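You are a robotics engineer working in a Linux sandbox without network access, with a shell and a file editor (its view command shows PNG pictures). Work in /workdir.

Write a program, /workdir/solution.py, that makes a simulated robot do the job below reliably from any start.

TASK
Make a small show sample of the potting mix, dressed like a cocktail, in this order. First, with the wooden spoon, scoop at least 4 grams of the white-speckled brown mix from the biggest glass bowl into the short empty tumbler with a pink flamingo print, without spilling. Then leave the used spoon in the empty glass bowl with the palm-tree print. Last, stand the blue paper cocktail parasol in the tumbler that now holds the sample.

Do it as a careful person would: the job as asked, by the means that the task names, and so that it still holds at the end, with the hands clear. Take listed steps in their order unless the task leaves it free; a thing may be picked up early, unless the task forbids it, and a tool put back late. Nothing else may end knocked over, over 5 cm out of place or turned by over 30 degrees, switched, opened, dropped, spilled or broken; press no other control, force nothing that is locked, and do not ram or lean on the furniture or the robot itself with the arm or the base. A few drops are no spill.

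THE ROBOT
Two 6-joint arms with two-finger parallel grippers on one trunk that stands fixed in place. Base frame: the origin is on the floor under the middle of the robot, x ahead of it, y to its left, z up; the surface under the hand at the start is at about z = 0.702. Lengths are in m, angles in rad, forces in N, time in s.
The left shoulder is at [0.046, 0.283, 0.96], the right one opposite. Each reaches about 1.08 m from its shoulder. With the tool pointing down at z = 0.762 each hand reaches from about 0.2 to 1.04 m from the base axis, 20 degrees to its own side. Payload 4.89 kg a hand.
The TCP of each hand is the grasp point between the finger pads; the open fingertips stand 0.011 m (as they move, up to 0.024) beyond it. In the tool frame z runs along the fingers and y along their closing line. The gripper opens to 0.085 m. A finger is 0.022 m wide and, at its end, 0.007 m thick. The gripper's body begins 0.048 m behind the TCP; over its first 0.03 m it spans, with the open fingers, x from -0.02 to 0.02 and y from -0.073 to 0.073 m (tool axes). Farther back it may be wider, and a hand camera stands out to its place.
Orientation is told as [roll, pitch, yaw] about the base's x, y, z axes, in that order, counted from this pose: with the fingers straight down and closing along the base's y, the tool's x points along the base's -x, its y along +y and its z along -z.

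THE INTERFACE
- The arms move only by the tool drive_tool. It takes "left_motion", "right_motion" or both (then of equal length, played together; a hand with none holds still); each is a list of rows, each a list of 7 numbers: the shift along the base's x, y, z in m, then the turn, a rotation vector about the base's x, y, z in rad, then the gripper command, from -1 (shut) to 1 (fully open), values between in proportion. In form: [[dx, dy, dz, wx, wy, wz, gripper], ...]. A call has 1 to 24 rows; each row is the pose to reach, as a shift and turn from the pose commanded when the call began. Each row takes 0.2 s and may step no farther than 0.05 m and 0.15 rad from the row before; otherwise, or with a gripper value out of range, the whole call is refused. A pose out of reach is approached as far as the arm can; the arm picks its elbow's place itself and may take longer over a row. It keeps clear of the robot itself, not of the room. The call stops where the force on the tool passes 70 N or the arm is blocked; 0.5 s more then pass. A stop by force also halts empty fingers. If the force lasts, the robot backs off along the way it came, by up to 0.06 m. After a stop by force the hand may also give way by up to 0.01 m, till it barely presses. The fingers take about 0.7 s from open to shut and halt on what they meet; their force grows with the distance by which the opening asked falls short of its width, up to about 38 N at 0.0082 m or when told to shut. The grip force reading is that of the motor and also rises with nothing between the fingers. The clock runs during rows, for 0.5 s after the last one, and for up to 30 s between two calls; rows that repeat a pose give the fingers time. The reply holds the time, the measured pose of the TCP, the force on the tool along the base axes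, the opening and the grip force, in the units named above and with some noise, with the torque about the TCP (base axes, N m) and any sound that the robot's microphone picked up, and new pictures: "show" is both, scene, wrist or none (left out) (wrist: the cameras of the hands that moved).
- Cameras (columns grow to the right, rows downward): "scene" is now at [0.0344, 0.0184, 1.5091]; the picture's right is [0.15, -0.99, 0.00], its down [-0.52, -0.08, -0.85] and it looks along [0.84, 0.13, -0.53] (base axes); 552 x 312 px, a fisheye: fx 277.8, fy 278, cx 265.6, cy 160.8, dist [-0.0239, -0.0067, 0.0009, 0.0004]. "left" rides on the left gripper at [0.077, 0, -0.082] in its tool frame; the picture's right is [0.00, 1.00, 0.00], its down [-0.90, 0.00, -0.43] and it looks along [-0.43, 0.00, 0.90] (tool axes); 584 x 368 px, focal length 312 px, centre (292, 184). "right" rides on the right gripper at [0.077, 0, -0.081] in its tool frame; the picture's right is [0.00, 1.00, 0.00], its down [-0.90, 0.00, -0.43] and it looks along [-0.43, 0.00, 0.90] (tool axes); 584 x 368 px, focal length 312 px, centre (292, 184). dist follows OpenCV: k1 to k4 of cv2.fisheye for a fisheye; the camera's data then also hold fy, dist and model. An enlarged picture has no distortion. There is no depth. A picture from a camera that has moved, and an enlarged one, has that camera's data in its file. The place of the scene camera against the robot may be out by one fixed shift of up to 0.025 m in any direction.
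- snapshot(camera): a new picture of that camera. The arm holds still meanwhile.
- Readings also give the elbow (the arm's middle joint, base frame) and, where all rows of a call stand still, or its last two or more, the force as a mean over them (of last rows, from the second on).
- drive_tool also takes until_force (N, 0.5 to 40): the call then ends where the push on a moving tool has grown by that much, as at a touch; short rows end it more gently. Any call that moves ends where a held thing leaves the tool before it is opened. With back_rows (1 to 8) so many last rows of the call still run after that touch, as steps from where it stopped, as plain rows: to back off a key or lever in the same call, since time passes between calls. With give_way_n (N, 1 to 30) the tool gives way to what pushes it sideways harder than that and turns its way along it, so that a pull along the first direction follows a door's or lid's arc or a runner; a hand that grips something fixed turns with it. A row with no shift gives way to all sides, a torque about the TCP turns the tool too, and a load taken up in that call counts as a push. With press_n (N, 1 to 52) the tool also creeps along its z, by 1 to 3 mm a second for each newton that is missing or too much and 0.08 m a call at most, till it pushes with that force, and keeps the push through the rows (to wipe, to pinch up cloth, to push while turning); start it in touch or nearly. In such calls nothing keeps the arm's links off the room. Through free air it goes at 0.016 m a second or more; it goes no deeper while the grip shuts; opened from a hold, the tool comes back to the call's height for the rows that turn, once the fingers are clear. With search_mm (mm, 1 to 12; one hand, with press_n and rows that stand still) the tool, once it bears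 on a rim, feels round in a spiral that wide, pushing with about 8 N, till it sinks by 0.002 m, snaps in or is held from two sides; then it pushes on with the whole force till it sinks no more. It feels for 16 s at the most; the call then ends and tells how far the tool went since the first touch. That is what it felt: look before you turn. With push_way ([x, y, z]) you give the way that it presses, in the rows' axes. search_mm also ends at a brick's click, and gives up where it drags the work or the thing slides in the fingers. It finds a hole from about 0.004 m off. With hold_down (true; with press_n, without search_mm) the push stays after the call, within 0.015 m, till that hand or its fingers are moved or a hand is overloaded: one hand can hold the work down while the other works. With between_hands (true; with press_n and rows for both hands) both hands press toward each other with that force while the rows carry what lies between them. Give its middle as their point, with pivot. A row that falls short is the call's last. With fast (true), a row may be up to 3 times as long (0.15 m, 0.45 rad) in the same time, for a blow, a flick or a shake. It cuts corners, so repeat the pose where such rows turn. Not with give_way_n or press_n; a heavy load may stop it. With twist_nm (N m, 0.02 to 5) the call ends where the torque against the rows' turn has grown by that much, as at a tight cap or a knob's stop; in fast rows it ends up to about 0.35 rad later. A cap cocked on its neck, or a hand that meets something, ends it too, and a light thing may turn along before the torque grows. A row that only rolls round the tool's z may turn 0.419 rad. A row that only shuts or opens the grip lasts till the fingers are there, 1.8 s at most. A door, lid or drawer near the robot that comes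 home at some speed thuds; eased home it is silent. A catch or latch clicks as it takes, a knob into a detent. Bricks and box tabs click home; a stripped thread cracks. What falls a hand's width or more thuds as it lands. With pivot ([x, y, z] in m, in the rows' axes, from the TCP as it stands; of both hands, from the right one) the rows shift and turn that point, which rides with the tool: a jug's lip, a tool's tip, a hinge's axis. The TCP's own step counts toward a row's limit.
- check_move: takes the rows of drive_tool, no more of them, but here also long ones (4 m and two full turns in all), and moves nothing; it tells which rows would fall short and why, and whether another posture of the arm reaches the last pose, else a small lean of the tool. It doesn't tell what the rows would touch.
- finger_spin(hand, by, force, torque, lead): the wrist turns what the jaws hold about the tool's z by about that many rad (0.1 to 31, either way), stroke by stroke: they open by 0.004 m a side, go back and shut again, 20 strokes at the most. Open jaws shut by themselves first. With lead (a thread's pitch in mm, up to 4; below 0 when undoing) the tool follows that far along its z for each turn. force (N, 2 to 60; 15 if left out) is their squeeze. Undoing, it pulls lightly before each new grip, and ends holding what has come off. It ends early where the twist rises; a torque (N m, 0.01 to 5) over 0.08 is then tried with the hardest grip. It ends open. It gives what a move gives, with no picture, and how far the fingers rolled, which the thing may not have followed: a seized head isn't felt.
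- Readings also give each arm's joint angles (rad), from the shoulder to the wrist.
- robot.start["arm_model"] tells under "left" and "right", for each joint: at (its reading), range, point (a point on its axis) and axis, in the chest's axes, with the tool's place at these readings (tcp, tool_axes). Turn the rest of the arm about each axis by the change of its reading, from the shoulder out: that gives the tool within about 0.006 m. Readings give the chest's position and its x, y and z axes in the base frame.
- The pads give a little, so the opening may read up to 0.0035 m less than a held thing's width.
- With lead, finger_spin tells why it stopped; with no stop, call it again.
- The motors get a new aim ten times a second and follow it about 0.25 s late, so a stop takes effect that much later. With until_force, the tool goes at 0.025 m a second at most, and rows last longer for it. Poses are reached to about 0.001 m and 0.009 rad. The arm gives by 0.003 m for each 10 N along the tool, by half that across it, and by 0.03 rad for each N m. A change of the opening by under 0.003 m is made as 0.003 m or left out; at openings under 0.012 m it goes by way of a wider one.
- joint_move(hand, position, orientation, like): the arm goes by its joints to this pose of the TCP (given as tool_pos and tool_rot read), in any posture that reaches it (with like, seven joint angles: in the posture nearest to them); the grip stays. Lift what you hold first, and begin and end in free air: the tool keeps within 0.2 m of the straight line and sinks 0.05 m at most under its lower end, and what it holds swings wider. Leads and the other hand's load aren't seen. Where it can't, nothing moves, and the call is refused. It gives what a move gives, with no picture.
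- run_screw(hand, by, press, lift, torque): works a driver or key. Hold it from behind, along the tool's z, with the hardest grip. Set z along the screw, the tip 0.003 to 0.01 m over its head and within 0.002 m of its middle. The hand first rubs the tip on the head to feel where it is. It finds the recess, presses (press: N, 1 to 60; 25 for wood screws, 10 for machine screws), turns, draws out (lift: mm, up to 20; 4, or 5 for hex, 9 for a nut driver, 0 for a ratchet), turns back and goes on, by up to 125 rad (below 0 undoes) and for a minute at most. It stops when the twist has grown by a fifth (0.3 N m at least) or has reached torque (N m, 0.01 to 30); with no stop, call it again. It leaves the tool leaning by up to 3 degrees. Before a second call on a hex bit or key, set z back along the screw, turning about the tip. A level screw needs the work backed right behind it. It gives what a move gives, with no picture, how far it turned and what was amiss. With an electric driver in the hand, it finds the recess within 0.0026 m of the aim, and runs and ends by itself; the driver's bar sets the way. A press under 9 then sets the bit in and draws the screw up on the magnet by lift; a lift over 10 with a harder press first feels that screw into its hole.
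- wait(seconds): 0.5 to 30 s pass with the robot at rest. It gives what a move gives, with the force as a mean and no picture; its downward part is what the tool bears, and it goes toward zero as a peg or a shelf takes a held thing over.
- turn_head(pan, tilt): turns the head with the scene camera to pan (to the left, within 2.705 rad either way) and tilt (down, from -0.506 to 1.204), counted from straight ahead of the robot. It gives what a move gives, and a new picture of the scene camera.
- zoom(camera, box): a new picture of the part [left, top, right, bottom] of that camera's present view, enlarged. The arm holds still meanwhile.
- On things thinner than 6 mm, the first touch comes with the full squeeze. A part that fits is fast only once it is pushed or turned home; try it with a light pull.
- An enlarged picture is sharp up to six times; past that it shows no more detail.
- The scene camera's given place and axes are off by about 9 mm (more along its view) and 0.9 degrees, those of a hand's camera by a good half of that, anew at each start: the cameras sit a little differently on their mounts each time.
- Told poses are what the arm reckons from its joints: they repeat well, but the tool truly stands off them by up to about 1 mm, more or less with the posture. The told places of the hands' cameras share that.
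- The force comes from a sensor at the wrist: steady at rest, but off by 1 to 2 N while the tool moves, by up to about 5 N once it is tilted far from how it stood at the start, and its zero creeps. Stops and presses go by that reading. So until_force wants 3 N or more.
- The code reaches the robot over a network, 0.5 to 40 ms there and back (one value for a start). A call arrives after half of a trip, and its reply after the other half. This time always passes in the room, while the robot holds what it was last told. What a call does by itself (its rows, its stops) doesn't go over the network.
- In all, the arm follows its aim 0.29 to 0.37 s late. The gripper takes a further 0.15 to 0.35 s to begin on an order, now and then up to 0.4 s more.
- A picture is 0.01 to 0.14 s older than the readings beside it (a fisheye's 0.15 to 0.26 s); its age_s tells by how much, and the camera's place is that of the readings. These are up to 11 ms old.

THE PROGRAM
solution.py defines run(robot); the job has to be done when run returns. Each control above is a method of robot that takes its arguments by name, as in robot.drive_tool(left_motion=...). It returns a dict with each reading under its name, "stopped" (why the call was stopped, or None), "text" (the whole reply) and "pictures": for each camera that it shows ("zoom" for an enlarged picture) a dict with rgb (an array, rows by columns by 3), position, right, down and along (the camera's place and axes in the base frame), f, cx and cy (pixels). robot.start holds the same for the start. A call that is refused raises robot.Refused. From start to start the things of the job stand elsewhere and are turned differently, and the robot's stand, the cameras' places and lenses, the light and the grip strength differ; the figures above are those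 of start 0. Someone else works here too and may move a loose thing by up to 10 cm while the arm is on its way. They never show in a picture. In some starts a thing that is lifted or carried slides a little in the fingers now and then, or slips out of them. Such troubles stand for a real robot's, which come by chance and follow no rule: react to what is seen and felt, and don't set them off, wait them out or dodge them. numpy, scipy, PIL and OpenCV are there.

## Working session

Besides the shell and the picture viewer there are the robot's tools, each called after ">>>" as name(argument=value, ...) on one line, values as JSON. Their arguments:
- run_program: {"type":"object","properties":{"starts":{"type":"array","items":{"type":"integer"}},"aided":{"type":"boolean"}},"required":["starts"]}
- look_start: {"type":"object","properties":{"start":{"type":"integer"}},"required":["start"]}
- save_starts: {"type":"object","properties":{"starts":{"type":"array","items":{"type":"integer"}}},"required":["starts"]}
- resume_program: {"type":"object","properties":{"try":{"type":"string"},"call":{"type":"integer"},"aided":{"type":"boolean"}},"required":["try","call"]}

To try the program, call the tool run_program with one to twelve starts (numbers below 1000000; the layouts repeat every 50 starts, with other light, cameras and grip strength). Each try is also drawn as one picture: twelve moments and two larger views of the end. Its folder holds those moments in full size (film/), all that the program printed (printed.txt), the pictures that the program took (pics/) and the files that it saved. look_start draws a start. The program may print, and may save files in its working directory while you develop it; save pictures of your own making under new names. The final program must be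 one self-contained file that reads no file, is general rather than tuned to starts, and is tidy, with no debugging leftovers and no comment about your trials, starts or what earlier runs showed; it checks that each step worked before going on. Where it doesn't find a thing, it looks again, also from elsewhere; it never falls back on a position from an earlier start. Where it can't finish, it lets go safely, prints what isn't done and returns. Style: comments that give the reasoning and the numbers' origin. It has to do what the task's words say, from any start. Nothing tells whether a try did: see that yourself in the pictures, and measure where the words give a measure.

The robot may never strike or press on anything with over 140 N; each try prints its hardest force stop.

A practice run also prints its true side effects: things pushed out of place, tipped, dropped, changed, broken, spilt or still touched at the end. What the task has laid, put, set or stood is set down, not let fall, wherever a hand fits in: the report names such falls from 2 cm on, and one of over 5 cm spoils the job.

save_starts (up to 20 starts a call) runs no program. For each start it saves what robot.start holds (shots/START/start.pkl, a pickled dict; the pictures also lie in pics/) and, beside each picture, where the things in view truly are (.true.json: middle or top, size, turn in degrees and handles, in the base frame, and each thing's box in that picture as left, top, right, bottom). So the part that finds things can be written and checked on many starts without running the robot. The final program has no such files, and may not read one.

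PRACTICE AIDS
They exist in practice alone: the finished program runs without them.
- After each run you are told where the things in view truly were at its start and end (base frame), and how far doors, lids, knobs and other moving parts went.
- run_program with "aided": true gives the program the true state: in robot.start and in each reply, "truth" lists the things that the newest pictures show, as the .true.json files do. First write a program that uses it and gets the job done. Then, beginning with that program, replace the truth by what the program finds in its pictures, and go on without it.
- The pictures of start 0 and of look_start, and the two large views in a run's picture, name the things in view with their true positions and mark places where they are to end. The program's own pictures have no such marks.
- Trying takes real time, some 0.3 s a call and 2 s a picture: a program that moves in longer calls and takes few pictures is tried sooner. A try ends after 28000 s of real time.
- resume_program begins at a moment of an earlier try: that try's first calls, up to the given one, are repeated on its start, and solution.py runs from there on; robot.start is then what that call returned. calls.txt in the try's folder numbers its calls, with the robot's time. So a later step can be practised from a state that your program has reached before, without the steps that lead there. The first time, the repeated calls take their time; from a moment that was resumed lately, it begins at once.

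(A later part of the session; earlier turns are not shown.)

```bash
cd /workdir && cat src/c_things.py
```

```text
# ---------------------------------------------------------------- glassware

def fit_rim(view, glass, place):
    """Refine the middle of a rim. Gives it, and how much of the rim shows."""
    points, tangents = circle(glass.radius)
    best = at(place, glass.rim)
    for scale in (0.005, 0.0025):
        best, quality = climb(lambda g: view.edges(g[:, None] + points, tangents, scale).mean(1),
                              best, [scale / 2, scale / 2, 0])
    return best, quality


def find_rims(view, glass, place, half, count=4):
    """Rims of this size near a place, as (middle, quality), the best first."""
    peaks = scan(view, at(place, glass.rim), half, [circle(glass.radius, 120)], count)
    return sorted((fit_rim(view, glass, p) for p, _ in peaks), key=lambda fit: -fit[1])


def print_share(view, glass, middle, colour):
    """The share of the glass's wall that shows this colour."""
    wall = [at(middle, FLOOR + k * (glass.rim - FLOOR))
            + circle(glass.floor + np.sqrt(k) * (glass.radius - glass.floor), 120)[0]
            for k in np.linspace(0.2, 0.9, 20)]
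    return view.has(colour, np.array(wall)).mean()


def is_described(view, glass, middle):
    """Whether the glass at this place is the one that the task describes."""
    if glass is BIG:
        mix = at(middle, MIX) + disc(0.07)
        return view.has("brown", mix).mean() > 0.25 and view.has("white", mix).mean() > 0.03
    # The table shows through an empty one; half way up, since its floor may glare.
    empty = view.has("wood", at(middle, FLOOR + 0.04) + disc(glass.floor)).mean() > 0.25
    return empty and print_share(view, glass, middle, "green" if glass is EMPTY else "pink") > 0.015


def count_grains(view, middle):
    """A count of the grains in the tumbler, seen from above, that errs low:
    hidden grains are missed, and white ones, which look like glints, left out."""
    share = view.has("brown", at(middle, FLOOR + GRAIN) + disc(TUMBLER.floor)).mean()
    return share * (2 * TUMBLER.floor / GRAIN) ** 2


# ---------------------------------------------------------------- spoon

# The spoon's pose is that of its tip, on the handle's middle line. Its x axis
# points out of the tip, and the head's hollow faces along its z axis.

def spoon_point(pose, back=SPOON_LENGTH / 2):
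    """The point of the handle's middle line this far behind the tip."""
    return pose[:3] - back * axes_of(pose)[:, 0]


def spoon_outline(poses, eye, length=SPOON_LENGTH):
    """Silhouette points and tangents for many poses, seen from eye."""
    axes = axes_of(poses).transpose(0, 2, 1)
    tip, along = poses[:, None, :3], axes[:, :1]
    a, b = SPOON_HEAD
    angles = np.linspace(-2.8, 2.8, 40)  # the neck takes the rest of the oval
    c, s = np.cos(angles), np.sin(angles)
    points = [tip + np.stack([a * (c - 1), b * s, 0 * c + 0.005], -1) @ axes]
    tangents = [unit(np.stack([-a * s, b * c, 0 * c], -1)) @ axes]
    back = np.arange(0.09, length - 0.008, 0.01)[:, None]
    middle = tip - back * along
    # The handle widens from 0.011 at the neck to 0.013 at its end.
    side = unit(np.cross(along, middle - eye)) * (0.0049 + 0.0054 * back)
    for sign in (1, -1):
        points.append(middle + sign * side)
        tangents.append(np.broadcast_to(along, middle.shape))
    return np.concatenate(points, 1), np.concatenate(tangents, 1)


def spoon_rim(pose):
    """Points round the spoon as seen from above."""
    return spoon_outline(pose[None], pose[:3] + UP)[0][0]


def spoon_match(views, poses, scale, length=SPOON_LENGTH):
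    return np.mean([v.edges(*spoon_outline(poses, v.eye, length), scale).mean(1) for v in views], 0)


def fit_spoon(views, pose, length=SPOON_LENGTH):
    """Refine the pose of a resting spoon; gives it and the fit's quality. Its
    height and pitch stay as they are unless there are two views to tell them."""
    to_tip = pose_of((length / 2, 0, 0))
    best = compose(pose, -to_tip)
    free = len(views) > 1
    for scale in (0.005, 0.002):
        steps = scale * np.array([0.5, 0.5, 0.5 * free, 4, 4 * free, 0])
        best, quality = climb(lambda g: spoon_match(views, compose(g, to_tip), scale, length), best, steps)
    return compose(best, to_tip), quality


def measure_spoon(views, pose):
    """As fit_spoon, from a view from above and another. Seen aslant on the table,
    its shadow can pass for it, so if it may be lying flat the first view decides."""
    pose, quality = fit_spoon(views, pose)
    tip, end = (views[0].on_plane(views[0].project(spoon_point(pose, back)), TABLE + HANDLE)
                for back in (0, SPOON_LENGTH))
    flat, _ = fit_spoon(views[:1], pose_of(tip, np.arctan2(tip[1] - end[1], tip[0] - end[0])))
    return flat if spoon_match(views, flat[None], 0.002)[0] > 0.7 * quality else pose, quality


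def find_spoons(view, place, half, glass=None):
    """Spoons near a place, as (pose, quality), the best first: lying on the
    table, or else leaning in a glass. The head and neck are looked for first."""
    # The height of the head's middle, and the pitch. In a bowl the handle leans
    # on the rim, and the head rests on the floor or on the mix.
    height, pitch = {None: (TABLE + HANDLE, 0), BIG: (MIX + 0.008, deg(22)),
                     EMPTY: (FLOOR + 0.022, deg(29))}[glass]
    to_tip = pose_of((SPOON_HEAD[0], 0, 0))
    poses = compose(np.array([pose_of(heading=h, pitch=pitch) for h in deg(np.arange(0, 360, 7.5))]), to_tip)
    middle = at(place, height)
    shapes = []
    for points, tangents in zip(*spoon_outline(poses, view.eye - middle, NECK)):
        flat, ahead = (view.on_plane(view.project(middle + p), height) - middle
                       for p in (points, points + 1e-3 * tangents))
        shapes.append((flat, unit(ahead - flat)))
    fits = [fit_spoon([view], poses[k] + pose_of(p)) for p, k in scan(view, middle, half, shapes, 5)]
    return sorted(fits, key=lambda fit: -fit[1])


def spoon_hold(back, lean, depth):
    """The hand's pose in the spoon's axes: it grips this far behind the tip,
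    leans toward the handle's end, and has the handle depth beyond its TCP."""
    back, lean, depth = np.broadcast_arrays(back, lean, depth)
    return np.stack([-back - depth * np.sin(lean), 0 * back, depth * np.cos(lean),
                     0 * back, -lean, 0 * back], -1)


def fit_hold(view, hand, hold):
    """Refine the hand's hold on the spoon; gives it and the fit's quality. The
    spoon may have slid or pivoted between the pads. Its depth can't be told
    from the camera's own error, so a shift across it is let be."""
    lean = -hold[4]
    back, depth = -hold[0] - hold[2] * np.tan(lean), hold[2] / np.cos(lean)
    across = pose_of(unit(np.cross(axes_of(compose(hand, inverse(hold)))[:, 0], hand[:3] - view.eye)))

    def score(g, scale):
        poses = compose(hand, inverse(spoon_hold(g[:, 0], g[:, 1], depth)))
        # Seen from behind, a slide looks much like a pivot, but is seldom over 0.005.
        doubt = 0.05 * ((g[:, 0] - back) / 0.01) ** 2 + 0.1 * abs(g[:, 1] - lean) + 0.02 * (g[:, 2] / 0.004) ** 2
        return spoon_match([view], poses + g[:, 2:] * across, scale) - doubt

    guesses = np.array(list(itertools.product(back + np.arange(-0.021, 0.007, 0.003),
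                                              lean + deg(np.arange(-9, 60, 1.5)),
                                              np.arange(-0.004, 0.005, 0.002))))
    best = guesses[np.argmax(score(guesses, 0.003))]
    best, quality = climb(lambda g: score(g, 0.002), best, [0.001, 0.01, 0.001])
    return spoon_hold(best[0], best[1], depth), quality


# ---------------------------------------------------------------- parasol

# The parasol's pose is that of the middle of its paper's edge; its z axis runs
# up the stick.

COMPASS = circle(1, 48)[0][:, :2]
PAPER = np.vstack([circle(CANOPY)[0], APEX * UP])


def canopy_reach(view):
    """How far the largest blue patch reaches, in pixels, in each direction of the
    compass; or None. A patch that runs out of the picture doesn't count, since
    its size is unknown."""
    blue = np.uint8(view.masks["blue"])
    # From below, the ribs cut the paper into sectors, which are joined again.
    joint = np.ones((max(5, int(np.sqrt(blue.sum()) / 7)) | 1,) * 2)
    patches, _ = cv2.findContours(cv2.morphologyEx(blue, cv2.MORPH_CLOSE, joint),
                                  cv2.RETR_EXTERNAL, cv2.CHAIN_APPROX_SIMPLE)
    corner = np.array(blue.shape[::-1]) - 1
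    edge = max((p for p in patches if np.all((p > 0) & (p < corner))), key=cv2.contourArea, default=None)
    if edge is None or cv2.contourArea(edge) < 100:
        return None
    return ((edge[:, 0] + 0.5) @ COMPASS.T).max(0)


def guess_canopy(view):
    """A rough place from one view, or None. The paper's width tells its distance."""
    reach = canopy_reach(view)
    if reach is None:
        return None
    pixel, width = 2 * reach @ COMPASS / len(COMPASS), (reach + np.roll(reach, len(COMPASS) // 2)).max()
    place = view.eye + view.rays(pixel) * 2 * CANOPY * view.focal / width
    return place if place[2] > TABLE + 0.02 else view.on_plane(pixel, TABLE + 0.02)


def fit_canopy(views, poses):
    """Refine guesses of the parasol's pose. Gives the best, and the usual miss of
    the paper's outline, which is endless where a view shows no paper. One view
    can't tell which way it leans, so that is only fitted to two or more."""
    reaches = [canopy_reach(view) for view in views]
    if any(reach is None for reach in reaches):
        return poses[0], np.inf
    free = np.eye(6)[[0, 1, 2, 4, 5] if len(views) > 1 else [0, 1, 2]]

    def refine(pose):
        def misfit(x):
            guess = compose(pose, x @ free)
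            paper = guess[:3] + turn_of(guess).apply(PAPER)
            return np.concatenate([((view.project(paper) @ COMPASS.T).max(0) - reach) / view.pixels_per_m(pose[:3])
                                   for view, reach in zip(views, reaches)])

        rough = least_squares(misfit, np.zeros(len(free)))
        # Where fingers hide the paper's edge, the outline's miss counts for little.
        fit = least_squares(misfit, rough.x, loss="cauchy", f_scale=0.0003)
        return fit.cost, compose(pose, fit.x @ free), float(np.median(np.abs(fit.fun)))

    return min(map(refine, poses), key=lambda fit: fit[0])[1:]


def measure_canopy(views, place):
    """As fit_canopy, for a parasol that may stand, lie or be upside down."""
    leans = itertools.product(range(0, 360, 90), (30, 75, 110))
    pose, miss = fit_canopy(views, [pose_of(place, *deg(lean)) for lean in leans])
    # Unless its peak stands out, its outline is the same either way up. But its
    # top is nine tenths blue, while the ribs cover over a third of its underside.
    facing, view = max(((unit(v.eye - pose[:3]) @ axes_of(pose)[:, 2], v) for v in views), key=lambda f: abs(f[0]))
    ribs = 1 - view.has("blue", pose[:3] + turn_of(pose).apply(disc(0.8 * CANOPY))).mean()
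    if miss < np.inf and abs(facing) > 0.4 and (facing < 0) != (ribs > 0.22):
        return fit_canopy(views, [compose(pose, pose_of(roll=np.pi))])
    return pose, miss


def tilt_of(pose):
    return np.arccos(np.clip(axes_of(pose)[2, 2], -1, 1))


def parasol_hold(height, lean, corner=0.0):
    """The hand's pose in the parasol's axes: its fingers lean this far from the
    stick, and their tips meet it at this height, corner off their middle."""
    return compose(pose_of(height * UP, pitch=lean), pose_of((-np.sign(lean) * corner, 0, FINGERTIP)))
```

```bash
cd /workdir && cat src/d_robot.py; cat src/z_dev.py; cat exp_rec.py; cat mk.sh ed.py rep.py
```

```text
# ---------------------------------------------------------------- the robot

def gripper_shell():
    """Points on the gripper and on its camera's underside, in the hand's axes,
    with the fingers open just enough for the spoon's handle."""
    heights = np.arange(0, 0.141, 0.005)
    bends = (0, 0.030, 0.046, 0.086, 0.100, 0.110)  # above the fingertips
    across = np.interp(heights, bends, (0.021, 0.023, 0.047, 0.067, 0.067, 0.038))
    along = np.interp(heights, bends, (0.011, 0.011, 0.015, 0.020, 0.020, 0.038))
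    layers = [square(1, 0.2) * (x, y, 0) + (z - FINGERTIP) * UP for x, y, z in zip(along, across, heights)]
    layers.append(square(0.02, 0.004) + CAMERA_AT - 0.012 * UP)
    return np.reshape(layers, (-1, 3))


GRIPPER = gripper_shell()


def gripper_at(hand):
    return hand[:3] + turn_of(hand).apply(GRIPPER)


def clearance(points, glassware):
    """The least distance of the points from any (glass, middle); below zero,
    they meet it. Nothing gets under a bowl's flare from above, so its outside
    counts as upright, while its inside narrows by 0.3 of the depth."""
    gaps = []
    for glass, middle in glassware:
        out = np.linalg.norm(points[:, :2] - middle[:2], axis=1) - glass.radius
        above = points[:, 2] - glass.rim
        beside = np.maximum(out, 0.3 * np.minimum(above, 0) - out) - 0.002
        gaps.append(np.where((beside > 0) & (above > 0), np.hypot(beside, above), np.maximum(beside, above)))
    return np.min(gaps)


def crowding(points, glassware, views):
    """A cost for bringing these points among the things on the table; endless if
    they meet a glass. Other things are no taller than the glassware, and a place
    is surely free of them where a camera sees bare wood behind it."""
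    room = clearance(points, glassware)
    doubt = np.mean((points[:, 2] < BIG.rim) * (1 - np.max([v.has("wood", points) for v in views], 0)))
    return 7 * doubt + 100 * max(0, 0.012 - room) if room > 0.002 else np.inf


def enlarged(robot, camera, lens, offset, reach):
    """An enlarged picture of the square at offset from the lens's centre."""
    size = np.array(lens["rgb"].shape[1::-1])
    reach = min(reach, size.min() / 2)
    middle = np.clip(offset + (lens["cx"], lens["cy"]), reach, size - reach)
    box = [int(edge) for edge in (*(middle - reach), *(middle + reach))]
    return robot.zoom(camera=camera, box=box)["pictures"]["zoom"]


class Head:
    """The scene camera. It takes in the whole table without turning, so one
    correction holds for all its pictures."""

    def __init__(self, robot):
        self.robot = robot
        self.lens = robot.turn_head(pan=0.0, tilt=0.85)["pictures"]["scene"]
        self.error = (np.eye(3), np.zeros(3))

    def picture(self, point, half):
        sight = point - self.lens["position"]
        x, y, z = (sight @ self.lens[k] for k in ("right", "down", "along"))
        # In a fisheye, the distance from the centre goes with the angle.
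        offset = self.lens["f"] * np.arctan2(np.hypot(x, y), z) * unit([x, y + 1e-9])
        return enlarged(self.robot, "scene", self.lens, offset, self.lens["f"] * half / np.linalg.norm(sight))

    def look(self, point, half):
        return View(self.picture(point, half), *self.error)

    def match(self, places):
        """Correct the camera by rims whose places are known. The rims fit better
        as the correction improves, so it is repeated. Gives whether all agree."""
        pictures = [self.picture(place, glass.radius + 0.08) for glass, place in places.items()]
        eye = np.array(self.lens["position"])
        for _ in range(3):
            turn, shift = self.error
            seen = np.array([find_rims(View(picture, turn, shift), glass, place, 0.06)[0][0]
                             for picture, (glass, place) in zip(pictures, places.items())])
            self.error, agreed = head_error(eye, (seen - eye - shift) @ turn + eye, np.array([*places.values()]))
        return agreed


class Arm:
    """One arm with its gripper and camera. Moves are given as poses of the thing
    that it holds, or of the hand while that is empty."""

    def __init__(self, robot, side):
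        self.robot, self.side = robot, side
        self.lens = robot.start["pictures"][side]
        self.mount = pose_of()
        # Beside the work and out of the head camera's way.
        self.rest = pose_of((0.40, 0.45 if side == "left" else -0.45, 1.12))
        self.width = OPEN
        self.release()
        self.note(robot.start)

    def release(self):
        self.hold = pose_of()  # the hand's pose in the held thing's axes
        self.taken_at = None   # that thing's pose when it was taken

    @property
    def place(self):
        return compose(self.pose, inverse(self.hold))

    def note(self, reply):
        self.pose = np.r_[reply[self.side + "_tool_pos"], reply[self.side + "_tool_rot"][::-1]]
        self.gap = reply[self.side + "_opening"]

    def rows(self, poses):
        turns = (turn_of(poses) * turn_of(self.pose).inv()).as_rotvec()
        grip = np.full((len(poses), 1), 2 * self.width / OPEN - 1)
        return {self.side + "_motion": np.hstack([poses[:, :3] - self.pose[:3], turns, grip]).tolist()}

    def drive(self, poses, **options):
        """One call. Gives False if it ended at a touch that was asked for."""
        reply = self.robot.drive_tool(**self.rows(poses), **options)
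        self.note(reply)
        stopped = reply["stopped"] or ""
        # Shut on nothing, the opening reads under 0.001; on the knob, 0.003.
        if self.taken_at is not None and ("left the tool" in stopped or self.gap < 0.0015):
            self.release()
            raise Slipped
        if "as much as was asked" in stopped:
            return False
        if stopped or np.linalg.norm(self.pose[:3] - poses[-1, :3]) > 0.015:
            raise GiveUp(f"the {self.side} arm stopped short ({stopped or 'out of reach'})")
        return True

    def curve(self, waypoints):
        """The hand's smooth way through waypoints, as a function on 0 to 1."""
        knots = np.array([self.place, *waypoints])
        # The wrist can't turn through the heading that points back at its shoulder.
        ahead = -0.3 * np.sign(self.rest[1])
        knots[:, 3] = (knots[:, 3] - ahead + np.pi) % (2 * np.pi) + ahead - np.pi
        marks = np.cumsum(np.r_[0, 0.3 + np.maximum(row_sizes(knots), row_sizes(compose(knots, self.hold)))])
        way = PchipInterpolator(marks / marks[-1], knots)
        return lambda shares: compose(way(shares), self.hold)

    def reaches(self, target):
        poses = self.curve([target])(np.linspace(0, 1, 25)[1:])
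        return "every row is in reach" in self.robot.check_move(**self.rows(poses))["text"]

    def move(self, *waypoints, pace=0.9, touch=None):
        """Move at no more than pace times the top speed. Each call starts and ends
        gently. With touch, stop at so many N, and give False if that happened."""
        way = self.curve(waypoints)
        for count in itertools.count(2):
            calls = -(-count // 24)
            eased = (1 - np.cos(np.linspace(0, np.pi, -(-count // calls) + 1)[1:])) / 2
            poses = way((np.arange(calls)[:, None] + eased).ravel() / calls)
            if row_sizes(np.vstack([self.pose, poses])).max() <= pace:
                break
        options = {"until_force": touch} if touch else {}
        return all(self.drive(part, **options) for part in np.split(poses, calls))

    def travel(self, target, pace=0.9, height=0.97):
        """Up, across and down. The height clears the plant beside the bowls. Up
        there, the lower pitch keeps the wrist nearer, which spares reach."""
        over = [pose_of(at(p, height), p[3], min(p[4], target[4]), p[5])
                for p in (self.place, target) if p[2] < height - 0.01]
        self.move(*(over if apart(self.place, target) > 0.03 else []), target, pace=pace)

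    def fingers(self, width):
        self.release()
        self.width = width
        self.drive(np.tile(self.pose, (4, 1)))

    def take(self, hold, thickness):
        """Shut on a thing. Gives whether it is held; if not, it opens again."""
        width = self.width
        self.fingers(0)
        # The pads give, so the opening may read up to 0.0035 short.
        if not max(0.002, thickness - 0.004) < self.gap < thickness + 0.003:
            self.fingers(width)
            return False
        self.hold = hold
        self.taken_at = self.place
        return True

    def put(self, place):
        """Set the held thing down from above, let go of it and rise."""
        self.move(place, touch=3)
        place = self.place
        self.fingers(AJAR)
        self.move(raised(self.pose, 0.1))
        return place

    def put_back(self):
        """Return the held thing, high enough for it to hang loose on the way."""
        self.travel(raised(self.taken_at, 0.1), pace=0.6, height=1.07)
        self.put(self.taken_at)

    def park(self):
        if apart(self.pose, self.rest) > 0.01:
            self.travel(self.rest)

    def look(self, point=None, half=None):
        """The camera's whole view, or an enlarged one around a point."""
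        axes = axes_of(self.pose) @ CAMERA_AXES
        if point is None:
            picture = self.robot.snapshot(camera=self.side)["pictures"][self.side]
        else:
            local = (point - self.pose[:3] - axes_of(self.pose) @ CAMERA_AT) @ axes
            scale = self.lens["f"] / local[2]
            picture = enlarged(self.robot, self.side, self.lens, scale * local[:2], scale * half)
        return View(picture, axes @ axes_of(self.mount) @ axes.T, axes @ self.mount[:3])

    def face(self, point):
        """Bring the camera to look at a point, from a height that keeps the fingers
        over the plants: down on near things, and at a slant on far ones. Gives
        False, and stays, if that is out of reach."""
        slant = np.clip(1.3 * (point[0] - 0.4), 0, 0.8)
        distance = max(0.3, (1.08 - point[2]) / np.cos(slant))
        # The camera looks 0.45 rad off the fingers; 0.4 keeps the point clear of them.
        camera = compose(pose_of(point, pitch=-slant), pose_of(distance * UP, pitch=0.4))
        hand = compose(camera, pose_of(-CAMERA_AT))
        if not self.reaches(hand):
            return False
        self.width = OPEN
        self.travel(hand)
        return True

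    def step(self, shift):
        """Shift the hand for a second view, if that is in reach."""
        aside = self.pose + pose_of(shift)
        return self.reaches(aside) and self.move(aside)

    def calibrate(self):
        """Picture the open fingers against three parts of the table."""
        pictures = []
        for y, pitch in ((0.30, 0.6), (0.38, 0.8), (0.45, 0.5)):
            self.move(pose_of((0.36, y * np.sign(self.rest[1]), 1.08), pitch=pitch))
            pictures.append(self.robot.snapshot(camera=self.side)["pictures"][self.side])
        self.mount = mount_error(pictures)
        self.park()


def row_sizes(poses):
    """The steps between poses, as shares of a row's limits (0.05 m, 0.15 rad)."""
    return np.maximum(np.linalg.norm(np.diff(poses[:, :3], axis=0), axis=1) / 0.05,
                      (turn_of(poses[1:]) * turn_of(poses[:-1]).inv()).magnitude() / 0.15)




# ================================================================ DEV ONLY
import pickle, sys, time, traceback
np.set_printoptions(suppress=True, linewidth=200, precision=3)
DEV = dict(truth={}, t=0.0, n=0, job=None, pos={})
NAMES = {BIG: 'big palm-print bowl', EMPTY: 'medium palm-print bowl', TUMBLER: 'flamingo tumbler'}
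LOG = open('log.txt', 'w')
def log(*a):
    print('%5.1f' % DEV['t'], *a, file=LOG, flush=True)
def mm(x): return np.round(np.array(x) * 1000).astype(int)
def dg(x): return np.round(np.degrees(x), 1)
def tc(name):
    t = DEV['truth'].get(name); return None if t is None else np.array(t['centre'])
def stack(): return '>'.join(f.name for f in traceback.extract_stack() if f.name in Job.__dict__)
class Spy:
    def __init__(s, robot): s.r = robot; s.start = robot.start; s.Refused = robot.Refused; s.see(robot.start)
    def see(s, rep):
        DEV['t'] = rep.get('time_s', DEV['t'])
        for t in rep.get('truth') or []:
            k = t['name'] + ('2' if t['name'] == 'flamingo tumbler' and t['centre'][0] > 0.8 else '')
            DEV['truth'][k] = t; c = np.array(t['centre']); j = DEV['job']
            held = j and ((k == 'wooden spoon' and j.right.taken_at is not None) or (k == 'paper cocktail parasol' and j.left.taken_at is not None))
            if k in DEV['pos'] and np.linalg.norm(c - DEV['pos'][k]) > (0.004 if 'spoon' in k or 'parasol' in k else 0.0012) and not held: log('   * MOVED', k, mm(c - DEV['pos'][k]), 'tilt', t.get('tilt'), stack())
            DEV['pos'][k] = c
    def __getattr__(s, n):
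        f = getattr(s.r, n)
        def g(**k):
            rep = f(**k); s.see(rep)
            if rep.get('stopped'): log('   stop:', rep['stopped'][:40], stack())
            if n == 'check_move' and 'every row' not in rep['text']: log('   check:', rep['text'][-60:].replace('\n', ' '))
            if n == 'drive_tool':
                for l in rep['text'].split('\n'):
                    if 'reach' in l or 'sound' in l or 'heard' in l: log('   text:', l[:150], stack())
            return rep
        return g
def patch(owner, name, after):
    f = owner[name] if isinstance(owner, dict) else getattr(owner, name)
    def g(*a, **k):
        r = f(*a, **k); after(r, *a, **k); return r
    if isinstance(owner, dict): owner[name] = g
    else: setattr(owner, name, g)
def keep(v, who, *a, **k):
    j = DEV['job']; DEV['n'] += 1; v.n = DEV['n']
    pickle.dump(dict(rgb=np.uint8(v.rgb), axes=v.axes, eye=v.eye, focal=v.focal, centre=v.centre, cam=getattr(who, 'side', 'head'), stack=stack(), truth=dict(DEV['truth']),
                     right=j.right.pose, left=j.left.pose, hold=j.right.hold, spoon=j.spoon, places={g.name: p for g, p in j.places.items()}, t=DEV['t']), open('v%03d.pkl' % DEV['n'], 'wb'))
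def spoon_err(pose):
    t = DEV['truth'].get('wooden spoon')
    if t is None: return ''
    return 'err c', mm((np.array(t['centre']) - pose[:3]) @ axes_of(pose) + [0.1495, 0, -0.002]).tolist(), 'h', mm((np.array(t['handles'][0]) - pose[:3]) @ axes_of(pose) + [0.2095, 0, 0]).tolist()
def par_err(pose):
    c = tc('paper cocktail parasol')
    return '' if c is None else mm((c - pose[:3]) @ axes_of(pose) + [0, 0, 0.0282])
def gerr(g, p):
    c = tc(NAMES[g]); return '' if c is None else mm((p - c)[:2])
patch(Head, 'look', keep); patch(Arm, 'look', keep)
patch(Arm, 'calibrate', lambda r, s: log('mount', s.side, mm(s.mount[:3]), dg(s.mount[3])))
patch(Head, 'match', lambda r, s, p: log('head', r, mm(s.error[1]), *[(g.name, mm(q)[:2].tolist(), gerr(g, q)) for g, q in p.items()]))
patch(Job, 'track', lambda r, s, g, v: log('  track', v.n, g.name, r if not r else mm(r), 'q %.2f' % fit_rim(v, g, s.places[g])[1], gerr(g, s.places[g])))
patch(Job, 'find_spoon', lambda r, s: log('spoon', r[0].n, mm(s.spoon[:3]), dg(s.spoon[3:5]), 'q %.2f' % spoon_match(r, s.spoon[None], 0.002)[0], *spoon_err(s.spoon)))
patch(Job, 'spoon_lies_still', lambda r, s: log('  still', DEV['n'], r))
patch(Job, 'grip_spoon', lambda r, s, h: log('grip', r, mm(h[[0, 2]]), dg(-h[4]), mm(s.right.hold[[0, 2]]), dg(-s.right.hold[4]), s.right.gap, *(spoon_err(s.right.place) if r else '')))
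patch(globals(), 'fit_hold', lambda r, v, hand, h: log('  hold', v.n, mm(r[0][[0, 2]]), dg(-r[0][4]), 'q %.2f' % r[1], *spoon_err(compose(hand, inverse(r[0])))))
patch(globals(), 'fit_canopy', lambda r, vs, p: log('  canopy', vs[-1].n, len(vs), mm(r[0][:3]), dg(tilt_of(r[0])), DEV['truth'].get('paper cocktail parasol', {}).get('tilt'), 'miss %.1f' % (r[1] * 1000), par_err(r[0])))
patch(Job, 'easiest_hold', lambda r, s, p, h, v=None: log('  easiest', len(h), r if r is None else (mm(r[:3]), dg(compose(p, r)[3:]))))
patch(Job, 'lay_spoon', lambda r, s, g: log('laid', g.name, dg(s.spoon[4]), *spoon_err(s.spoon)))
patch(Job, 'scoop', lambda r, s, swing: (s.head.look(s.right.place[:3], 0.08), log('scooped', DEV['n'])))
patch(Job, 'pour', lambda r, s: log('poured'))
patch(Job, 'grains_in_tumbler', lambda r, s: (log('count', DEV['n'], '%.1f' % r), print('count %.1f' % r)))
patch(Job, 'take_parasol', lambda r, s, p: log('parasol taken', r is not None, s.left.gap, '' if r is None else par_err(compose(s.left.pose, inverse(r)))))
patch(Job, 'set_parasol', lambda r, s, h, side: log('parasol set', dg(side), par_err(r)))
_init = Job.__init__
def _job_init(s, robot): _init(s, robot); DEV['job'] = s
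Job.__init__ = _job_init
_run = run
def run(robot):
    t0 = time.time()
    try: _run(Spy(robot))
    except Exception: traceback.print_exc(file=LOG); print(traceback.format_exc()[-600:])
    log('end; real %.0f s' % (time.time() - t0))

def run(robot):
    spy = Spy(robot)
    pics = {s: spy.snapshot(camera=s)['pictures'][s] for s in ('left', 'right')}
    spy.start = dict(robot.start, pictures=pics)
    j = Job(spy); arm = j.left
    try:
        arm.park(); arm.calibrate()
        j.head.look(np.array([0.6, -0.05, 0.75]), 0.4)
        j.places = {g: at(tc(n), g.rim) for g, n in NAMES.items()}; j.head.match(j.places)
        j.stand_parasol(); print('ok', DEV['truth']['paper cocktail parasol'])
        for D in DROPS:
            hold = j.take_parasol(j.find_parasol())
            with suppress(Slipped): arm.travel(pose_of(D[:3], *deg(D[3:])))
            arm.fingers(0.03); arm.park(); j.head.look(at(D, 0.75), 0.3); t = DEV['truth']['paper cocktail parasol']; log('DROPPED', t); print('dropped', t['centre'], t['tilt'])
            j.stand_parasol(); print('ok', DEV['truth']['paper cocktail parasol']['tilt'])
    except Exception: traceback.print_exc(file=LOG); print(traceback.format_exc()[-300:])
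#!/bin/sh
# ./mk.sh  -> dev build ; ./mk.sh final -> final build
if [ "$1" = final ]; then cat src/[a-y]_*.py > solution.py; else cat src/*_*.py > solution.py; fi
python3 -c "import ast;ast.parse(open('solution.py').read())" && wc -l solution.py
def sub(path, old, new):
    path = 'src/' + {'a':'a_head','b':'b_view','c':'c_things','d':'d_robot','e':'e_job','z':'z_dev'}[path] + '.py'
    s = open(path).read()
    assert s.count(old) == 1, (path, old, s.count(old))
    open(path, 'w').write(s.replace(old, new))
exec(open('loads.py').read().split("if __name__")[0])
items=[]
for f in sorted(glob.glob('runs/%s_*/log.txt'%sys.argv[1])):
    r=f.split('/')[1]; L=open(f).read().split('\n'); print('==',r)
    for l in L:
        if 'stirrer' in l or 'straw' in l: continue
        if 'wooden spoon' in l and 'lay_spoon' in l and max(abs(int(x)) for x in re.search(r'\[(.*?)\]',l)[1].split())<13: continue
        if 'stop:' in l and 'force' in l and 'grip_spoon' in l: continue
        if re.search('MOVED|stop:|text:|False|None|Trace|Error',l) or re.search(r'track \d+ [a-z ]+ [1-9]',l): print('  ',re.sub(' +',' ',l)[:150])
    hs=[l for l in L if re.search(r'^ *[\d.]+ +(hold|grip True|laid|spoon) ',l) and 'err' in l]
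    E=np.array([[int(x) for x in re.search(r'err c \[(.*?)\]',l)[1].split(',')] for l in hs]) if hs else np.zeros((1,3))
    print('   err range',E.min(0),E.max(0),[re.sub(' +',' ',l)[:62] for l in L if 'canopy' in l][-1:])
    for m in re.finditer(r'count (\d+) ([\d.]+)',open(f).read()):
        v=lv(r,int(m[1])); items.append((crop(v,at(v.p['places']['tumbler'],0.73),0.06,260),f'{r[9:]}: {m[2]}'))
sheet(items,cols=6,size=260)
```

```bash
cd /workdir && cat src/e_job.py
```

```text
# ---------------------------------------------------------------- the job

# A fit's quality is the share of the outline that shows. Clutter and wood grain
# reach about 0.25; things in plain view give 0.45 and more.
LIKELY, SURE = 0.25, 0.36

# A grain weighs a third of a gram or more, so 12 make the 4 g. The count of
# them errs low by about a fifth, which is the margin.
ENOUGH = 12

# The working hold has the handle right across the pads and
# just clear of the hand camera. The fingers then fit inside the big bowl.
WORKING_HOLDS = [spoon_hold(back, deg(36), 0.008) for back in (0.14, 0.135, 0.13)]
# The fingertips take the top 0.0085 of the parasol's knob, and stay off its paper:
# straight on if it stands, and with their corners if it lies. Where the knob is
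# out of reach, they reach 0.008 past the stick, 0.025 from its tip.
STANDING_HOLDS = [parasol_hold(KNOB_TOP - 0.0085, 0)]
LYING_HOLDS = [parasol_hold(KNOB_TOP - 0.0085, lean, 0.011) for lean in deg([-45, 45])]
STICK_HOLDS = [compose(parasol_hold(0.025 - STICK_TIP, lean), pose_of(-0.008 * UP))
               for lean in deg([-130, -115, -90, 90, 115, 130])]

# Ways of the spoon's tip, as (ahead of the glass's middle, height, pitch in
# degrees, and perhaps roll).
# The scoop dives in steeply, pushes on with the handle just over the rim, and
# levels out as it rises. Rocking it then sheds what would fall off on the way.
OVER_MIX = [(0.04, BIG.rim + 0.07, 5), (0.01, MIX + 0.06, 32)]
SCOOP = [(-0.003, MIX + 0.030, 40), (-0.003, MIX + 0.010, 40), (0.024, MIX - 0.022, 38),
         (0.048, MIX - 0.029, 32), (0.066, MIX - 0.020, 25), (0.072, MIX + 0.005, 17),
         (0.062, MIX + 0.035, 7), (0.050, MIX + 0.065, 0)]
SHED = [(0.05, MIX + 0.065, 3, 15), (0.05, MIX + 0.065, 3, -15), (0.05, MIX + 0.065, 0), (0.03, MIX + 0.10, -3)]
# The load lies from 0.04 behind the tip to 0.01 beyond it. The pour starts with
# that over the opening, and dips the tip in as it tilts, so nothing can roll
# off outside. The grains cling up to about 60 degrees.
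OVER_TUMBLER = [(r, TUMBLER.rim + z, p) for r, z, p in ((-0.02, 0.07, -3), (0.015, 0.03, 1))]
POUR = [(r, TUMBLER.rim + z, p) for r, z, p in (
    (0.015, 0.019, 6), (0.015, 0.0, 20), (0.014, -0.010, 30), (0.012, -0.018, 40), (0.009, -0.024, 50),
    (0.005, -0.028, 60), (0.001, -0.030, 70), (-0.004, -0.032, 82))]
OUT_OF_TUMBLER = [(r, TUMBLER.rim + z, p) for r, z, p in ((-0.006, 0.02, 80), (0.02, 0.07, 20))]
# The pour heaps the mix up toward 120 degrees; these sides of the floor stay bare.
BARE_SIDES = deg([-150, 30, -60])
# In a bowl it is let go with the head and the handle a few mm over their rests.
RESTS = {BIG: (0.055, MIX - 0.003, 20), EMPTY: (0.050, FLOOR + 0.002, 32)}


def tries(count, trouble):
    """Count off attempts, and give up when none is left."""
    yield from range(count)
    raise GiveUp(trouble)


class Job:
    def __init__(self, robot):
        self.left, self.right = Arm(robot, "left"), Arm(robot, "right")
        self.head = Head(robot)
        self.places = {}     # the middle of each glass's rim, as last seen
        self.spoon = None    # its pose when it last rested
        self.bad_grips = []  # places of the gripper that gave no hold on the spoon

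    # ------------------------------------------------------------ finding

    def overviews(self):
        """Views of the table with their middles: from the head, and for as long
        as the caller goes on asking, from the hands."""
        for spots in ([(0.45, -0.05), (0.80, -0.02)], [(0.55, -0.35), (0.55, 0.30)]):
            self.left.park()
            self.right.park()
            yield from [(self.head.look(at(spot, 0.75), 0.3), spot) for spot in spots]
        for spot in itertools.product((0.35, 0.6, 0.85), (-0.3, -0.05, 0.2)):
            arm = self.left if spot[1] > 0 else self.right
            if arm.face(at(spot, 0.75)):
                view = arm.look()
                arm.park()
                yield view, spot

    def find_glassware(self):
        """Pick the three glasses out, and measure each from close by."""
        places = {}
        for view, spot in self.overviews():
            for glass in (TUMBLER, EMPTY, BIG):
                for place, quality in [] if glass in places else find_rims(view, glass, spot, 0.3):
                    if quality > LIKELY and is_described(view, glass, place) and self.right.face(place):
                        place, quality = find_rims(self.right.look(), glass, place, 0.12)[0]
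                        if quality > SURE:
                            places[glass] = place
                            break
            if len(places) == 3:
                return places
        raise GiveUp("not found: " + ", ".join(g.name for g in (TUMBLER, EMPTY, BIG) if g not in places))

    def survey(self):
        self.left.calibrate()
        self.right.calibrate()
        # The cameras only disagree if something was moved between their looks.
        for _ in tries(3, "the cameras don't agree on where the glassware is"):
            self.places = self.find_glassware()
            self.right.park()
            if self.head.match(self.places):
                return

    def track(self, glass, view):
        """Update a glass's place. Gives how far it has moved; None if unseen."""
        old = self.places[glass]
        new, quality = fit_rim(view, glass, old)
        if quality > LIKELY and apart(new, old) < 0.004:
            return 0.0
        new, quality = find_rims(view, glass, old, 0.12)[0]
        if quality < SURE:
            return None
        self.places[glass] = new
        return apart(new, old)

    def glass_stands(self, glass, arm, view=None):
        """Whether a glass is seen where it was, by the head or else by a hand."""
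        moved = self.track(glass, view or self.head.look(self.places[glass], glass.radius + 0.13))
        if moved is None:
            moved = self.track(glass, arm.look())
        return moved is not None and moved < 0.004

    def glassware_near(self, place, view):
        """The task's glasses and any small bowls, as (glass, middle)."""
        small = [(SMALL, middle) for middle, quality in find_rims(view, SMALL, place, 0.25) if quality > SURE]
        return [*self.places.items(), *small]

    def bowl_with(self, pose):
        """The bowl that a spoon at this pose leans in, if any."""
        head = spoon_point(pose, SPOON_HEAD[0])
        return next((glass for glass in (BIG, EMPTY) if apart(head, self.places[glass]) < glass.radius - 0.02
                     and head[2] < glass.rim and pose[4] > deg(8)), None)

    def spoon_guesses(self):
        """Rough poses of the spoon: where it was left, then wherever it shows."""
        if self.spoon is not None:
            yield self.spoon
        for view, spot in self.overviews():
            fits = find_spoons(view, spot, 0.3)[:2]
            for glass in (BIG, EMPTY):
                if view.shows(self.places[glass]):
                    fits += find_spoons(view, self.places[glass], glass.radius, glass)[:1]
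            yield from (pose for pose, quality in sorted(fits, key=lambda fit: -fit[1]) if quality > LIKELY)

    def find_spoon(self):
        """Measure the resting spoon from two sides. Gives those views."""
        for guess in self.spoon_guesses():
            if not self.right.face(spoon_point(guess)):
                continue
            views = [self.right.look()]
            fits = [fit_spoon(views, guess), *find_spoons(views[0], guess, 0.15, self.bowl_with(guess))]
            pose, quality = max(fits, key=lambda fit: fit[1])
            # A step across the handle shows how high each part of it is.
            across = level(pose[3] + np.pi / 2)
            if quality > LIKELY and self.right.step(-0.1 * across * np.sign(across @ (1, 1, 0))):
                views.append(self.right.look())
                pose, quality = measure_spoon(views, pose)
                # Clutter seldom fits in both views, so a little less will do.
                if quality > SURE - 0.05:
                    self.spoon = pose
                    return views
        raise GiveUp("the spoon is nowhere to be seen")

    # ------------------------------------------------------------ the spoon

    def close_in(self, arm, stages, all_still, pace=0.9):
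        """Go through stages with a look at each. If something has been moved
        meanwhile, back out to the first of them and give False."""
        way_back = []
        for stage in stages:
            (arm.move if way_back else arm.travel)(stage, pace=pace)
            if not all_still():
                if way_back:
                    arm.move(*way_back, pace=pace)
                return False
            way_back.insert(0, stage)
        return True

    def spoon_lies_still(self):
        """Whether the resting spoon and the glassware by it are where they were. The
        gripper may hide them, so only what is plainly seen elsewhere has moved."""
        view = self.head.look(spoon_point(self.spoon), 0.28)
        if any([self.track(glass, view) for glass, place in self.places.items()
                if apart(place, self.right.pose) < glass.radius + 0.2]):
            return False

        def shift(pose):
            return apart(spoon_point(pose, SPOON_HEAD[0]), spoon_point(self.spoon, SPOON_HEAD[0]))

        pose, quality = fit_spoon([view], self.spoon)
        if quality < LIKELY or shift(pose) > 0.012:
            pose, quality = find_spoons(view, self.spoon, 0.15, self.bowl_with(self.spoon))[0]
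        return quality < SURE or shift(pose) < 0.012

    def carrying_holds(self, glassware, views):
        """Holds on the resting spoon that leave the gripper room, the best first.
        Behind 0.21 the fingers stay outside a bowl that the spoon is laid in."""
        rated = []
        for back, lean in itertools.product(np.arange(0.10, 0.261, 0.01), deg(np.arange(-20, 31, 10))):
            # As deep a hold as the table allows.
            sunk = TABLE - gripper_at(compose(self.spoon, spoon_hold(back, lean, 0.010)))[:, 2].min()
            hold = spoon_hold(back, lean, 0.010 + max(0, sunk) / np.cos(self.spoon[4] - lean))
            points = gripper_at(compose(self.spoon, hold))
            # Leaning fingers get only a corner on a lying handle, and that holds it
            # badly far from its balance point at 0.12.
            weakness = abs(lean) * (0.5 + 10 * abs(back - 0.12) * (sunk > 0))
            cost = (crowding(points, glassware, views) + weakness + 3 * abs(back - 0.22) + 0.4 * (back < 0.205)
                    + sum(np.linalg.norm(points.mean(0) - bad) < 0.02 for bad in self.bad_grips))
            if cost < np.inf:
                rated.append((cost, hold))
        rated.sort(key=lambda pair: pair[0])
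        return [hold for cost, hold in rated if cost < rated[0][0] + 0.7]

    def working_holds(self):
        """Working holds that the spoon allows as it rests."""
        return [hold for hold in WORKING_HOLDS if self.bowl_with(self.spoon) is BIG
                and clearance(gripper_at(compose(self.spoon, hold)), self.places.items()) > 0.003]

    def first_in_reach(self, holds, *glasses):
        """The first hold in which the arm reaches over the spoon and, with 0.015 to
        spare, over its rest in these bowls."""
        poses = [raised(self.spoon, 0.14)]
        for glass in glasses:
            ahead, _, pitch = RESTS[glass]
            poses += self.tip_way(glass, [(ahead + 0.015, glass.rim, pitch)])
        return next((h for h in holds if all(self.right.reaches(compose(p, h)) for p in poses)), None)

    def grip_spoon(self, hold):
        """Gives whether the spoon is in the hand."""
        arm = self.right
        grip = compose(self.spoon, hold)
        arm.width = AJAR
        if not self.close_in(arm, [raised(grip, up) for up in (0.14, 0.08, 0.03)], self.spoon_lies_still):
            return False
        # Over the table the fingertips feel for it, then rise by what they gain
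        # in length as they shut.
        on_table = gripper_at(grip)[:, 2].min() < TABLE + 0.003
        if not arm.move(raised(grip, -0.005 * on_table), touch=4):
            arm.move(raised(arm.pose, 0.002))
        if arm.pose[2] > grip[2] + 0.007:
            self.bad_grips.append(gripper_at(grip).mean(0))
        elif self.spoon_lies_still() and arm.take(hold, 2 * HANDLE):
            return True
        arm.move(raised(grip, 0.14))
        return False

    def carry_spoon(self, views, glass):
        """Take the resting spoon to a bowl. If it lies so hemmed in that no hold
        suits both ends of the way, it is only moved to where there is more room."""
        arm, glassware = self.right, self.glassware_near(spoon_point(self.spoon), views[0])
        holds = self.carrying_holds(glassware, views)
        through = self.first_in_reach(holds, glass)
        hold = self.first_in_reach(holds) if through is None else through
        if hold is None or not self.grip_spoon(hold):
            return
        if self.bowl_with(self.spoon) is None:
            self.draw_spoon_out(glassware)
            arm.move(raised(arm.place, 0.2), pace=0.7)
            self.check_hold(self.head.look(spoon_point(arm.place), 0.22))
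        if through is not None:
            return self.lay_spoon(glass)

        def cost(pose):
            hands = [gripper_at(compose(pose, h)) for h in (hold, spoon_hold(0.22, 0, 0.02))]
            return crowding(np.vstack([spoon_rim(pose), *hands]), glassware, views)

        flat = pose_of(at(self.spoon, TABLE + HANDLE), self.spoon[3])
        aside = min((flat + pose_of(shift) for shift in square(0.08, 0.02).reshape(-1, 3)), key=cost)
        arm.travel(raised(aside, 0.03), pace=0.7)
        self.spoon = arm.put(aside)

    def draw_spoon_out(self, glassware):
        """Lifted from under a bowl's flare, the spoon would shove the bowl."""
        for glass, middle in glassware:
            nearest = min(spoon_rim(self.right.place) - middle, key=lambda offset: np.hypot(*offset[:2]))
            under = glass.radius + 0.003 - np.hypot(*nearest[:2])
            if 0 < under < glass.radius - glass.floor and nearest[2] < -0.04:
                self.right.move(self.right.place + pose_of(under * unit(at(nearest, 0)) + 0.003 * UP), touch=4)

    def check_hold(self, view):
        """Allow for how the spoon now sits in the hand. If it has swung far down,
        the hold is too weak, and it is put back to be taken another way."""
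        arm = self.right
        hold, quality = fit_hold(view, arm.pose, arm.hold)
        if quality > 0.17 and arm.hold[4] - hold[4] > deg(20):
            self.bad_grips.append(gripper_at(compose(arm.taken_at, arm.hold)).mean(0))
            arm.put_back()
            raise Slipped
        if quality > 0.17:
            arm.hold = hold

    def glass_and_hold(self, glass):
        """Look at a glass and the held spoon. Gives whether the glass stands where it did."""
        view = self.head.look((self.places[glass] + self.right.pose[:3]) / 2, 0.22)
        # Once the spoon dips, the gripper hides its head.
        if self.right.place[4] < deg(10):
            self.check_hold(view)
        return self.glass_stands(glass, self.right, view)

    def tip_way(self, glass, way, swing=0.0):
        """Spoon poses along a way, in an upright plane through a glass's middle,
        or swung aside from that about the near rim."""
        x, y, _ = self.places[glass] - (0.046, -0.283, 0)
        # The far bowls are best reached along the line from the shoulder. By the
        # near tumbler the arm clears its trunk with the spoon pointing left and back.
        heading = deg(120) if glass is TUMBLER else np.arctan2(y, x) + deg(5)
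        near = self.places[glass] - glass.radius * level(heading)
        heading += swing
        return [pose_of(at(near, z) + (glass.radius + ahead) * level(heading), heading, *deg(angles))
                for ahead, z, *angles in way]

    def bring_spoon(self, glass, way, pace, swing=0.0):
        """Bring the held spoon to a glass by stages, following it if it is moved."""
        for _ in tries(6, f"the {glass.name} doesn't stay in sight and in place"):
            if self.close_in(self.right, self.tip_way(glass, way, swing), lambda: self.glass_and_hold(glass), pace):
                return

    def lay_spoon(self, glass):
        """Set the held spoon down with its head in a bowl and its handle on the rim."""
        arm = self.right
        ahead, height, pitch = RESTS[glass]
        self.bring_spoon(glass, [(ahead - 0.01, glass.rim + 0.07, 5), (ahead, glass.rim, pitch)], pace=0.7)
        # Fingers that would meet the rim keep the handle higher.
        rests = self.tip_way(glass, [(ahead, height, pitch + more) for more in range(0, 20, 2)])
        free = (r for r in rests if clearance(gripper_at(compose(r, arm.hold)), self.places.items()) > 0.003)
        self.spoon = arm.put(next(free, rests[-1]))

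    def take_spoon_to_work(self):
        """Only fingertips can take a spoon off the table, and in them it would
        pivot. So it is first laid in the big bowl, where its handle stands free."""
        for _ in tries(8, "no hold on the spoon"):
            views = self.find_spoon()
            hold = self.first_in_reach(self.working_holds(), BIG)
            if hold is None:
                self.carry_spoon(views, BIG)
            elif self.grip_spoon(hold):
                return

    def scoop(self, swing):
        self.bring_spoon(BIG, OVER_MIX, 0.6, swing)
        self.right.move(*self.tip_way(BIG, SCOOP, swing), pace=0.3, touch=10)
        self.right.move(*self.tip_way(BIG, SHED, swing), pace=0.6)

    def pour(self):
        self.bring_spoon(TUMBLER, OVER_TUMBLER, pace=0.9)
        self.right.move(*self.tip_way(TUMBLER, POUR), pace=0.35)
        self.right.move(*self.tip_way(TUMBLER, OUT_OF_TUMBLER), pace=0.7)

    def grains_in_tumbler(self):
        for _ in tries(3, "the tumbler is out of sight"):
            if self.left.face(self.places[TUMBLER]) and self.glass_stands(TUMBLER, self.left):
                view = self.left.look(self.places[TUMBLER], 0.05)
                self.places[TUMBLER], _ = fit_rim(view, TUMBLER, self.places[TUMBLER])
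                self.left.park()
                return count_grains(view, self.places[TUMBLER])

    def fill_tumbler(self):
        for count in tries(6, "too little mix has reached the tumbler"):
            try:
                self.take_spoon_to_work()
                # A scoop leaves a furrow, so further ones go to either side of it.
                self.scoop(swing=deg((0, 12, -12)[count % 3]))
                self.pour()
                self.lay_spoon(BIG)
            except Slipped:
                self.spoon = None
            if self.grains_in_tumbler() >= ENOUGH:
                return

    def leave_spoon(self):
        for _ in tries(8, "the spoon doesn't come to rest in the empty bowl"):
            views = self.find_spoon()
            if self.bowl_with(self.spoon) is EMPTY:
                self.right.park()
                return
            try:
                self.carry_spoon(views, EMPTY)
            except Slipped:
                self.spoon = None

    # ------------------------------------------------------------ the parasol

    def measure_parasol(self, place):
        """Its pose from two close views, or None if it isn't there."""
        arm = self.left
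        if not arm.face(place):
            return None
        first = arm.look(place, 0.12)
        place = guess_canopy(first)
        if place is None or not arm.step((-0.03, -0.12, 0)):
            return None
        pose, miss = measure_canopy([first, arm.look(place, 0.065)], place)
        return pose if miss < 0.001 else None

    def find_parasol(self, *last_seen):
        for place in itertools.chain(last_seen, (guess_canopy(view) for view, _ in self.overviews())):
            pose = None if place is None else self.measure_parasol(place)
            if pose is not None:
                return pose
        raise GiveUp("the parasol is nowhere to be seen")

    def easiest_hold(self, pose, holds, view=None):
        """Of these holds on a parasol at this pose, turned any way about its stick, the
        one in reach that has the hand most upright, ahead and on its own side.
        With a view, it also keeps the gripper off the things in it."""
        arm = self.left
        glassware = view and self.glassware_near(pose, view)

        def cost(hold):
            hand = compose(pose, hold)
            points = gripper_at(hand)
            if points[:, 2].min() < TABLE + 0.001:
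                return np.inf
            wrist = compose(hand, pose_of(0.25 * UP))
            return (2 * tilt_of(hand) + 0.2 * abs(hand[3]) + 2 * apart(wrist, arm.rest)
                    + (crowding(points, glassware, [view]) if view else 0))

        turned = [compose(pose_of(heading=turn), hold) for hold in holds for turn in deg(range(0, 360, 15))]
        free = [hold for hold in sorted(turned, key=cost)[:20] if cost(hold) < np.inf]
        return next((hold for hold in free
                     if all(arm.reaches(raised(compose(pose, hold), up)) for up in (0.1, 0))), None)

    def take_parasol(self, pose):
        """Gives the hand's hold on it, or None if it wasn't caught."""
        arm, views = self.left, []
        tilt = tilt_of(pose)
        stands = tilt < deg(45)
        view = None if stands else arm.look()
        choices = [STANDING_HOLDS] if stands else [LYING_HOLDS] * int(tilt < deg(100)) + [STICK_HOLDS]
        hold = next((h for h in (self.easiest_hold(pose, holds, view) for holds in choices) if h is not None), None)
        if hold is None:
            return None

        def still():
            """The looks on the way in also measure it anew, and better. The fingers
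            may hide much of a fallen one."""
            nonlocal pose
            view = arm.look(pose[:3], 0.055)
            seen, miss = fit_canopy([view], [pose])
            if miss > 0.001:
                return not stands
            if np.linalg.norm(seen[:3] - pose[:3]) > (0.006 if views else 0.015):
                return False
            views.append(view)
            pose, _ = fit_canopy(views, [seen])
            return True

        def short_of_grip(by):
            return compose(compose(pose, hold), pose_of(by * UP))

        arm.width = 0.02
        if not self.close_in(arm, map(short_of_grip, (0.11, 0.06, 0.02)), still):
            return None
        arm.move(short_of_grip(0), touch=3)
        taken = arm.take(pose_of(), KNOB)
        # Out of a glass it is drawn along its stick.
        arm.move(short_of_grip(0.115) if stands else raised(arm.pose, 0.115), pace=0.6)
        return hold if taken else None

    def lay_parasol(self, hold):
        """Held by its stick, it is laid on its side on bare table, which frees its knob."""
        arm = self.left
        middle = at(self.places[TUMBLER], TABLE) + (0.03, 0.17, 0)
        view = self.head.look(middle, 0.2)
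        spot = min(middle + square(0.06, 0.02).reshape(-1, 3),
                   key=lambda spot: crowding(spot + disc(0.08), self.places.items(), [view]))
        # Its ribs touch the table, and its tip is 0.01 over it.
        pose = pose_of(spot + 0.035 * UP, deg(-90), deg(78))
        hold = self.easiest_hold(pose, [hold], view)
        if hold is None:
            raise GiveUp("no room to lay the parasol down")
        arm.travel(raised(compose(pose, hold), 0.06))
        arm.put(compose(pose, hold))
        return pose

    def set_parasol(self, hold, side):
        """So little mix can't hold it up, and let go in the middle it would swing
        far over. So its tip is set near the wall, and its stick against the rim."""
        arm = self.left

        def upright(tip_height):
            return pose_of(at(self.places[TUMBLER], tip_height + STICK_TIP))

        hold = self.easiest_hold(upright(FLOOR), [hold])
        if hold is None:
            raise GiveUp("the tumbler is out of reach")
        for _ in tries(6, "the tumbler doesn't stay in sight and in place"):
            stages = [compose(upright(TUMBLER.rim + up), hold) for up in (0.06, 0.012)]
            if self.close_in(arm, stages, lambda: self.glass_stands(TUMBLER, arm)):
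                break
        arm.move(compose(upright(FLOOR + 0.035), hold))
        tip = at(self.places[TUMBLER], FLOOR + 0.001) + 0.020 * level(side)
        pose = compose(pose_of(tip, 0, deg(7) * np.cos(side), -deg(7) * np.sin(side)), pose_of(STICK_TIP * UP))
        arm.put(compose(pose, hold))
        return pose

    def in_tumbler(self, pose):
        tip = compose(pose, pose_of(-STICK_TIP * UP))
        self.glass_stands(TUMBLER, self.left)
        return apart(tip, self.places[TUMBLER]) < TUMBLER.radius + 0.005 and tip[2] < TUMBLER.rim - 0.03

    def stand_parasol(self):
        pose, settings = self.find_parasol(), 0
        for _ in tries(10, "the parasol doesn't come to stand in the tumbler"):
            was_set = False
            with suppress(Slipped):
                hold = self.take_parasol(pose)
                if hold is not None and hold[2] < 0:
                    pose = self.lay_parasol(hold)
                elif hold is not None:
                    pose, was_set = self.set_parasol(hold, BARE_SIDES[settings % 3]), True
                    settings += 1
            pose = self.find_parasol(pose[:3])
            # If it has slid along the rim into a deep lean, another side is tried.
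            if was_set and self.in_tumbler(pose) and (tilt_of(pose) < deg(20) or settings >= 3):
                self.left.park()
                return

    def let_go(self):
        """Put back whatever a hand still holds, and draw the hands clear."""
        for arm in (self.right, self.left):
            with suppress(GiveUp, Slipped, arm.robot.Refused):
                if arm.taken_at is not None:
                    arm.put_back()
            with suppress(GiveUp, Slipped, arm.robot.Refused):
                arm.park()


def run(robot):
    job = Job(robot)
    steps = [("find the glassware", job.survey),
             ("scoop the sample into the tumbler", job.fill_tumbler),
             ("leave the spoon in the empty bowl", job.leave_spoon),
             ("stand the parasol in the tumbler", job.stand_parasol)]
    for count, (_, step) in enumerate(steps):
        try:
            step()
        except (GiveUp, robot.Refused) as trouble:
            print(f"Stopped: {trouble}. Not done:", "; ".join(name for name, _ in steps[count:]))
            job.let_go()
            return
    print("Done.")
```

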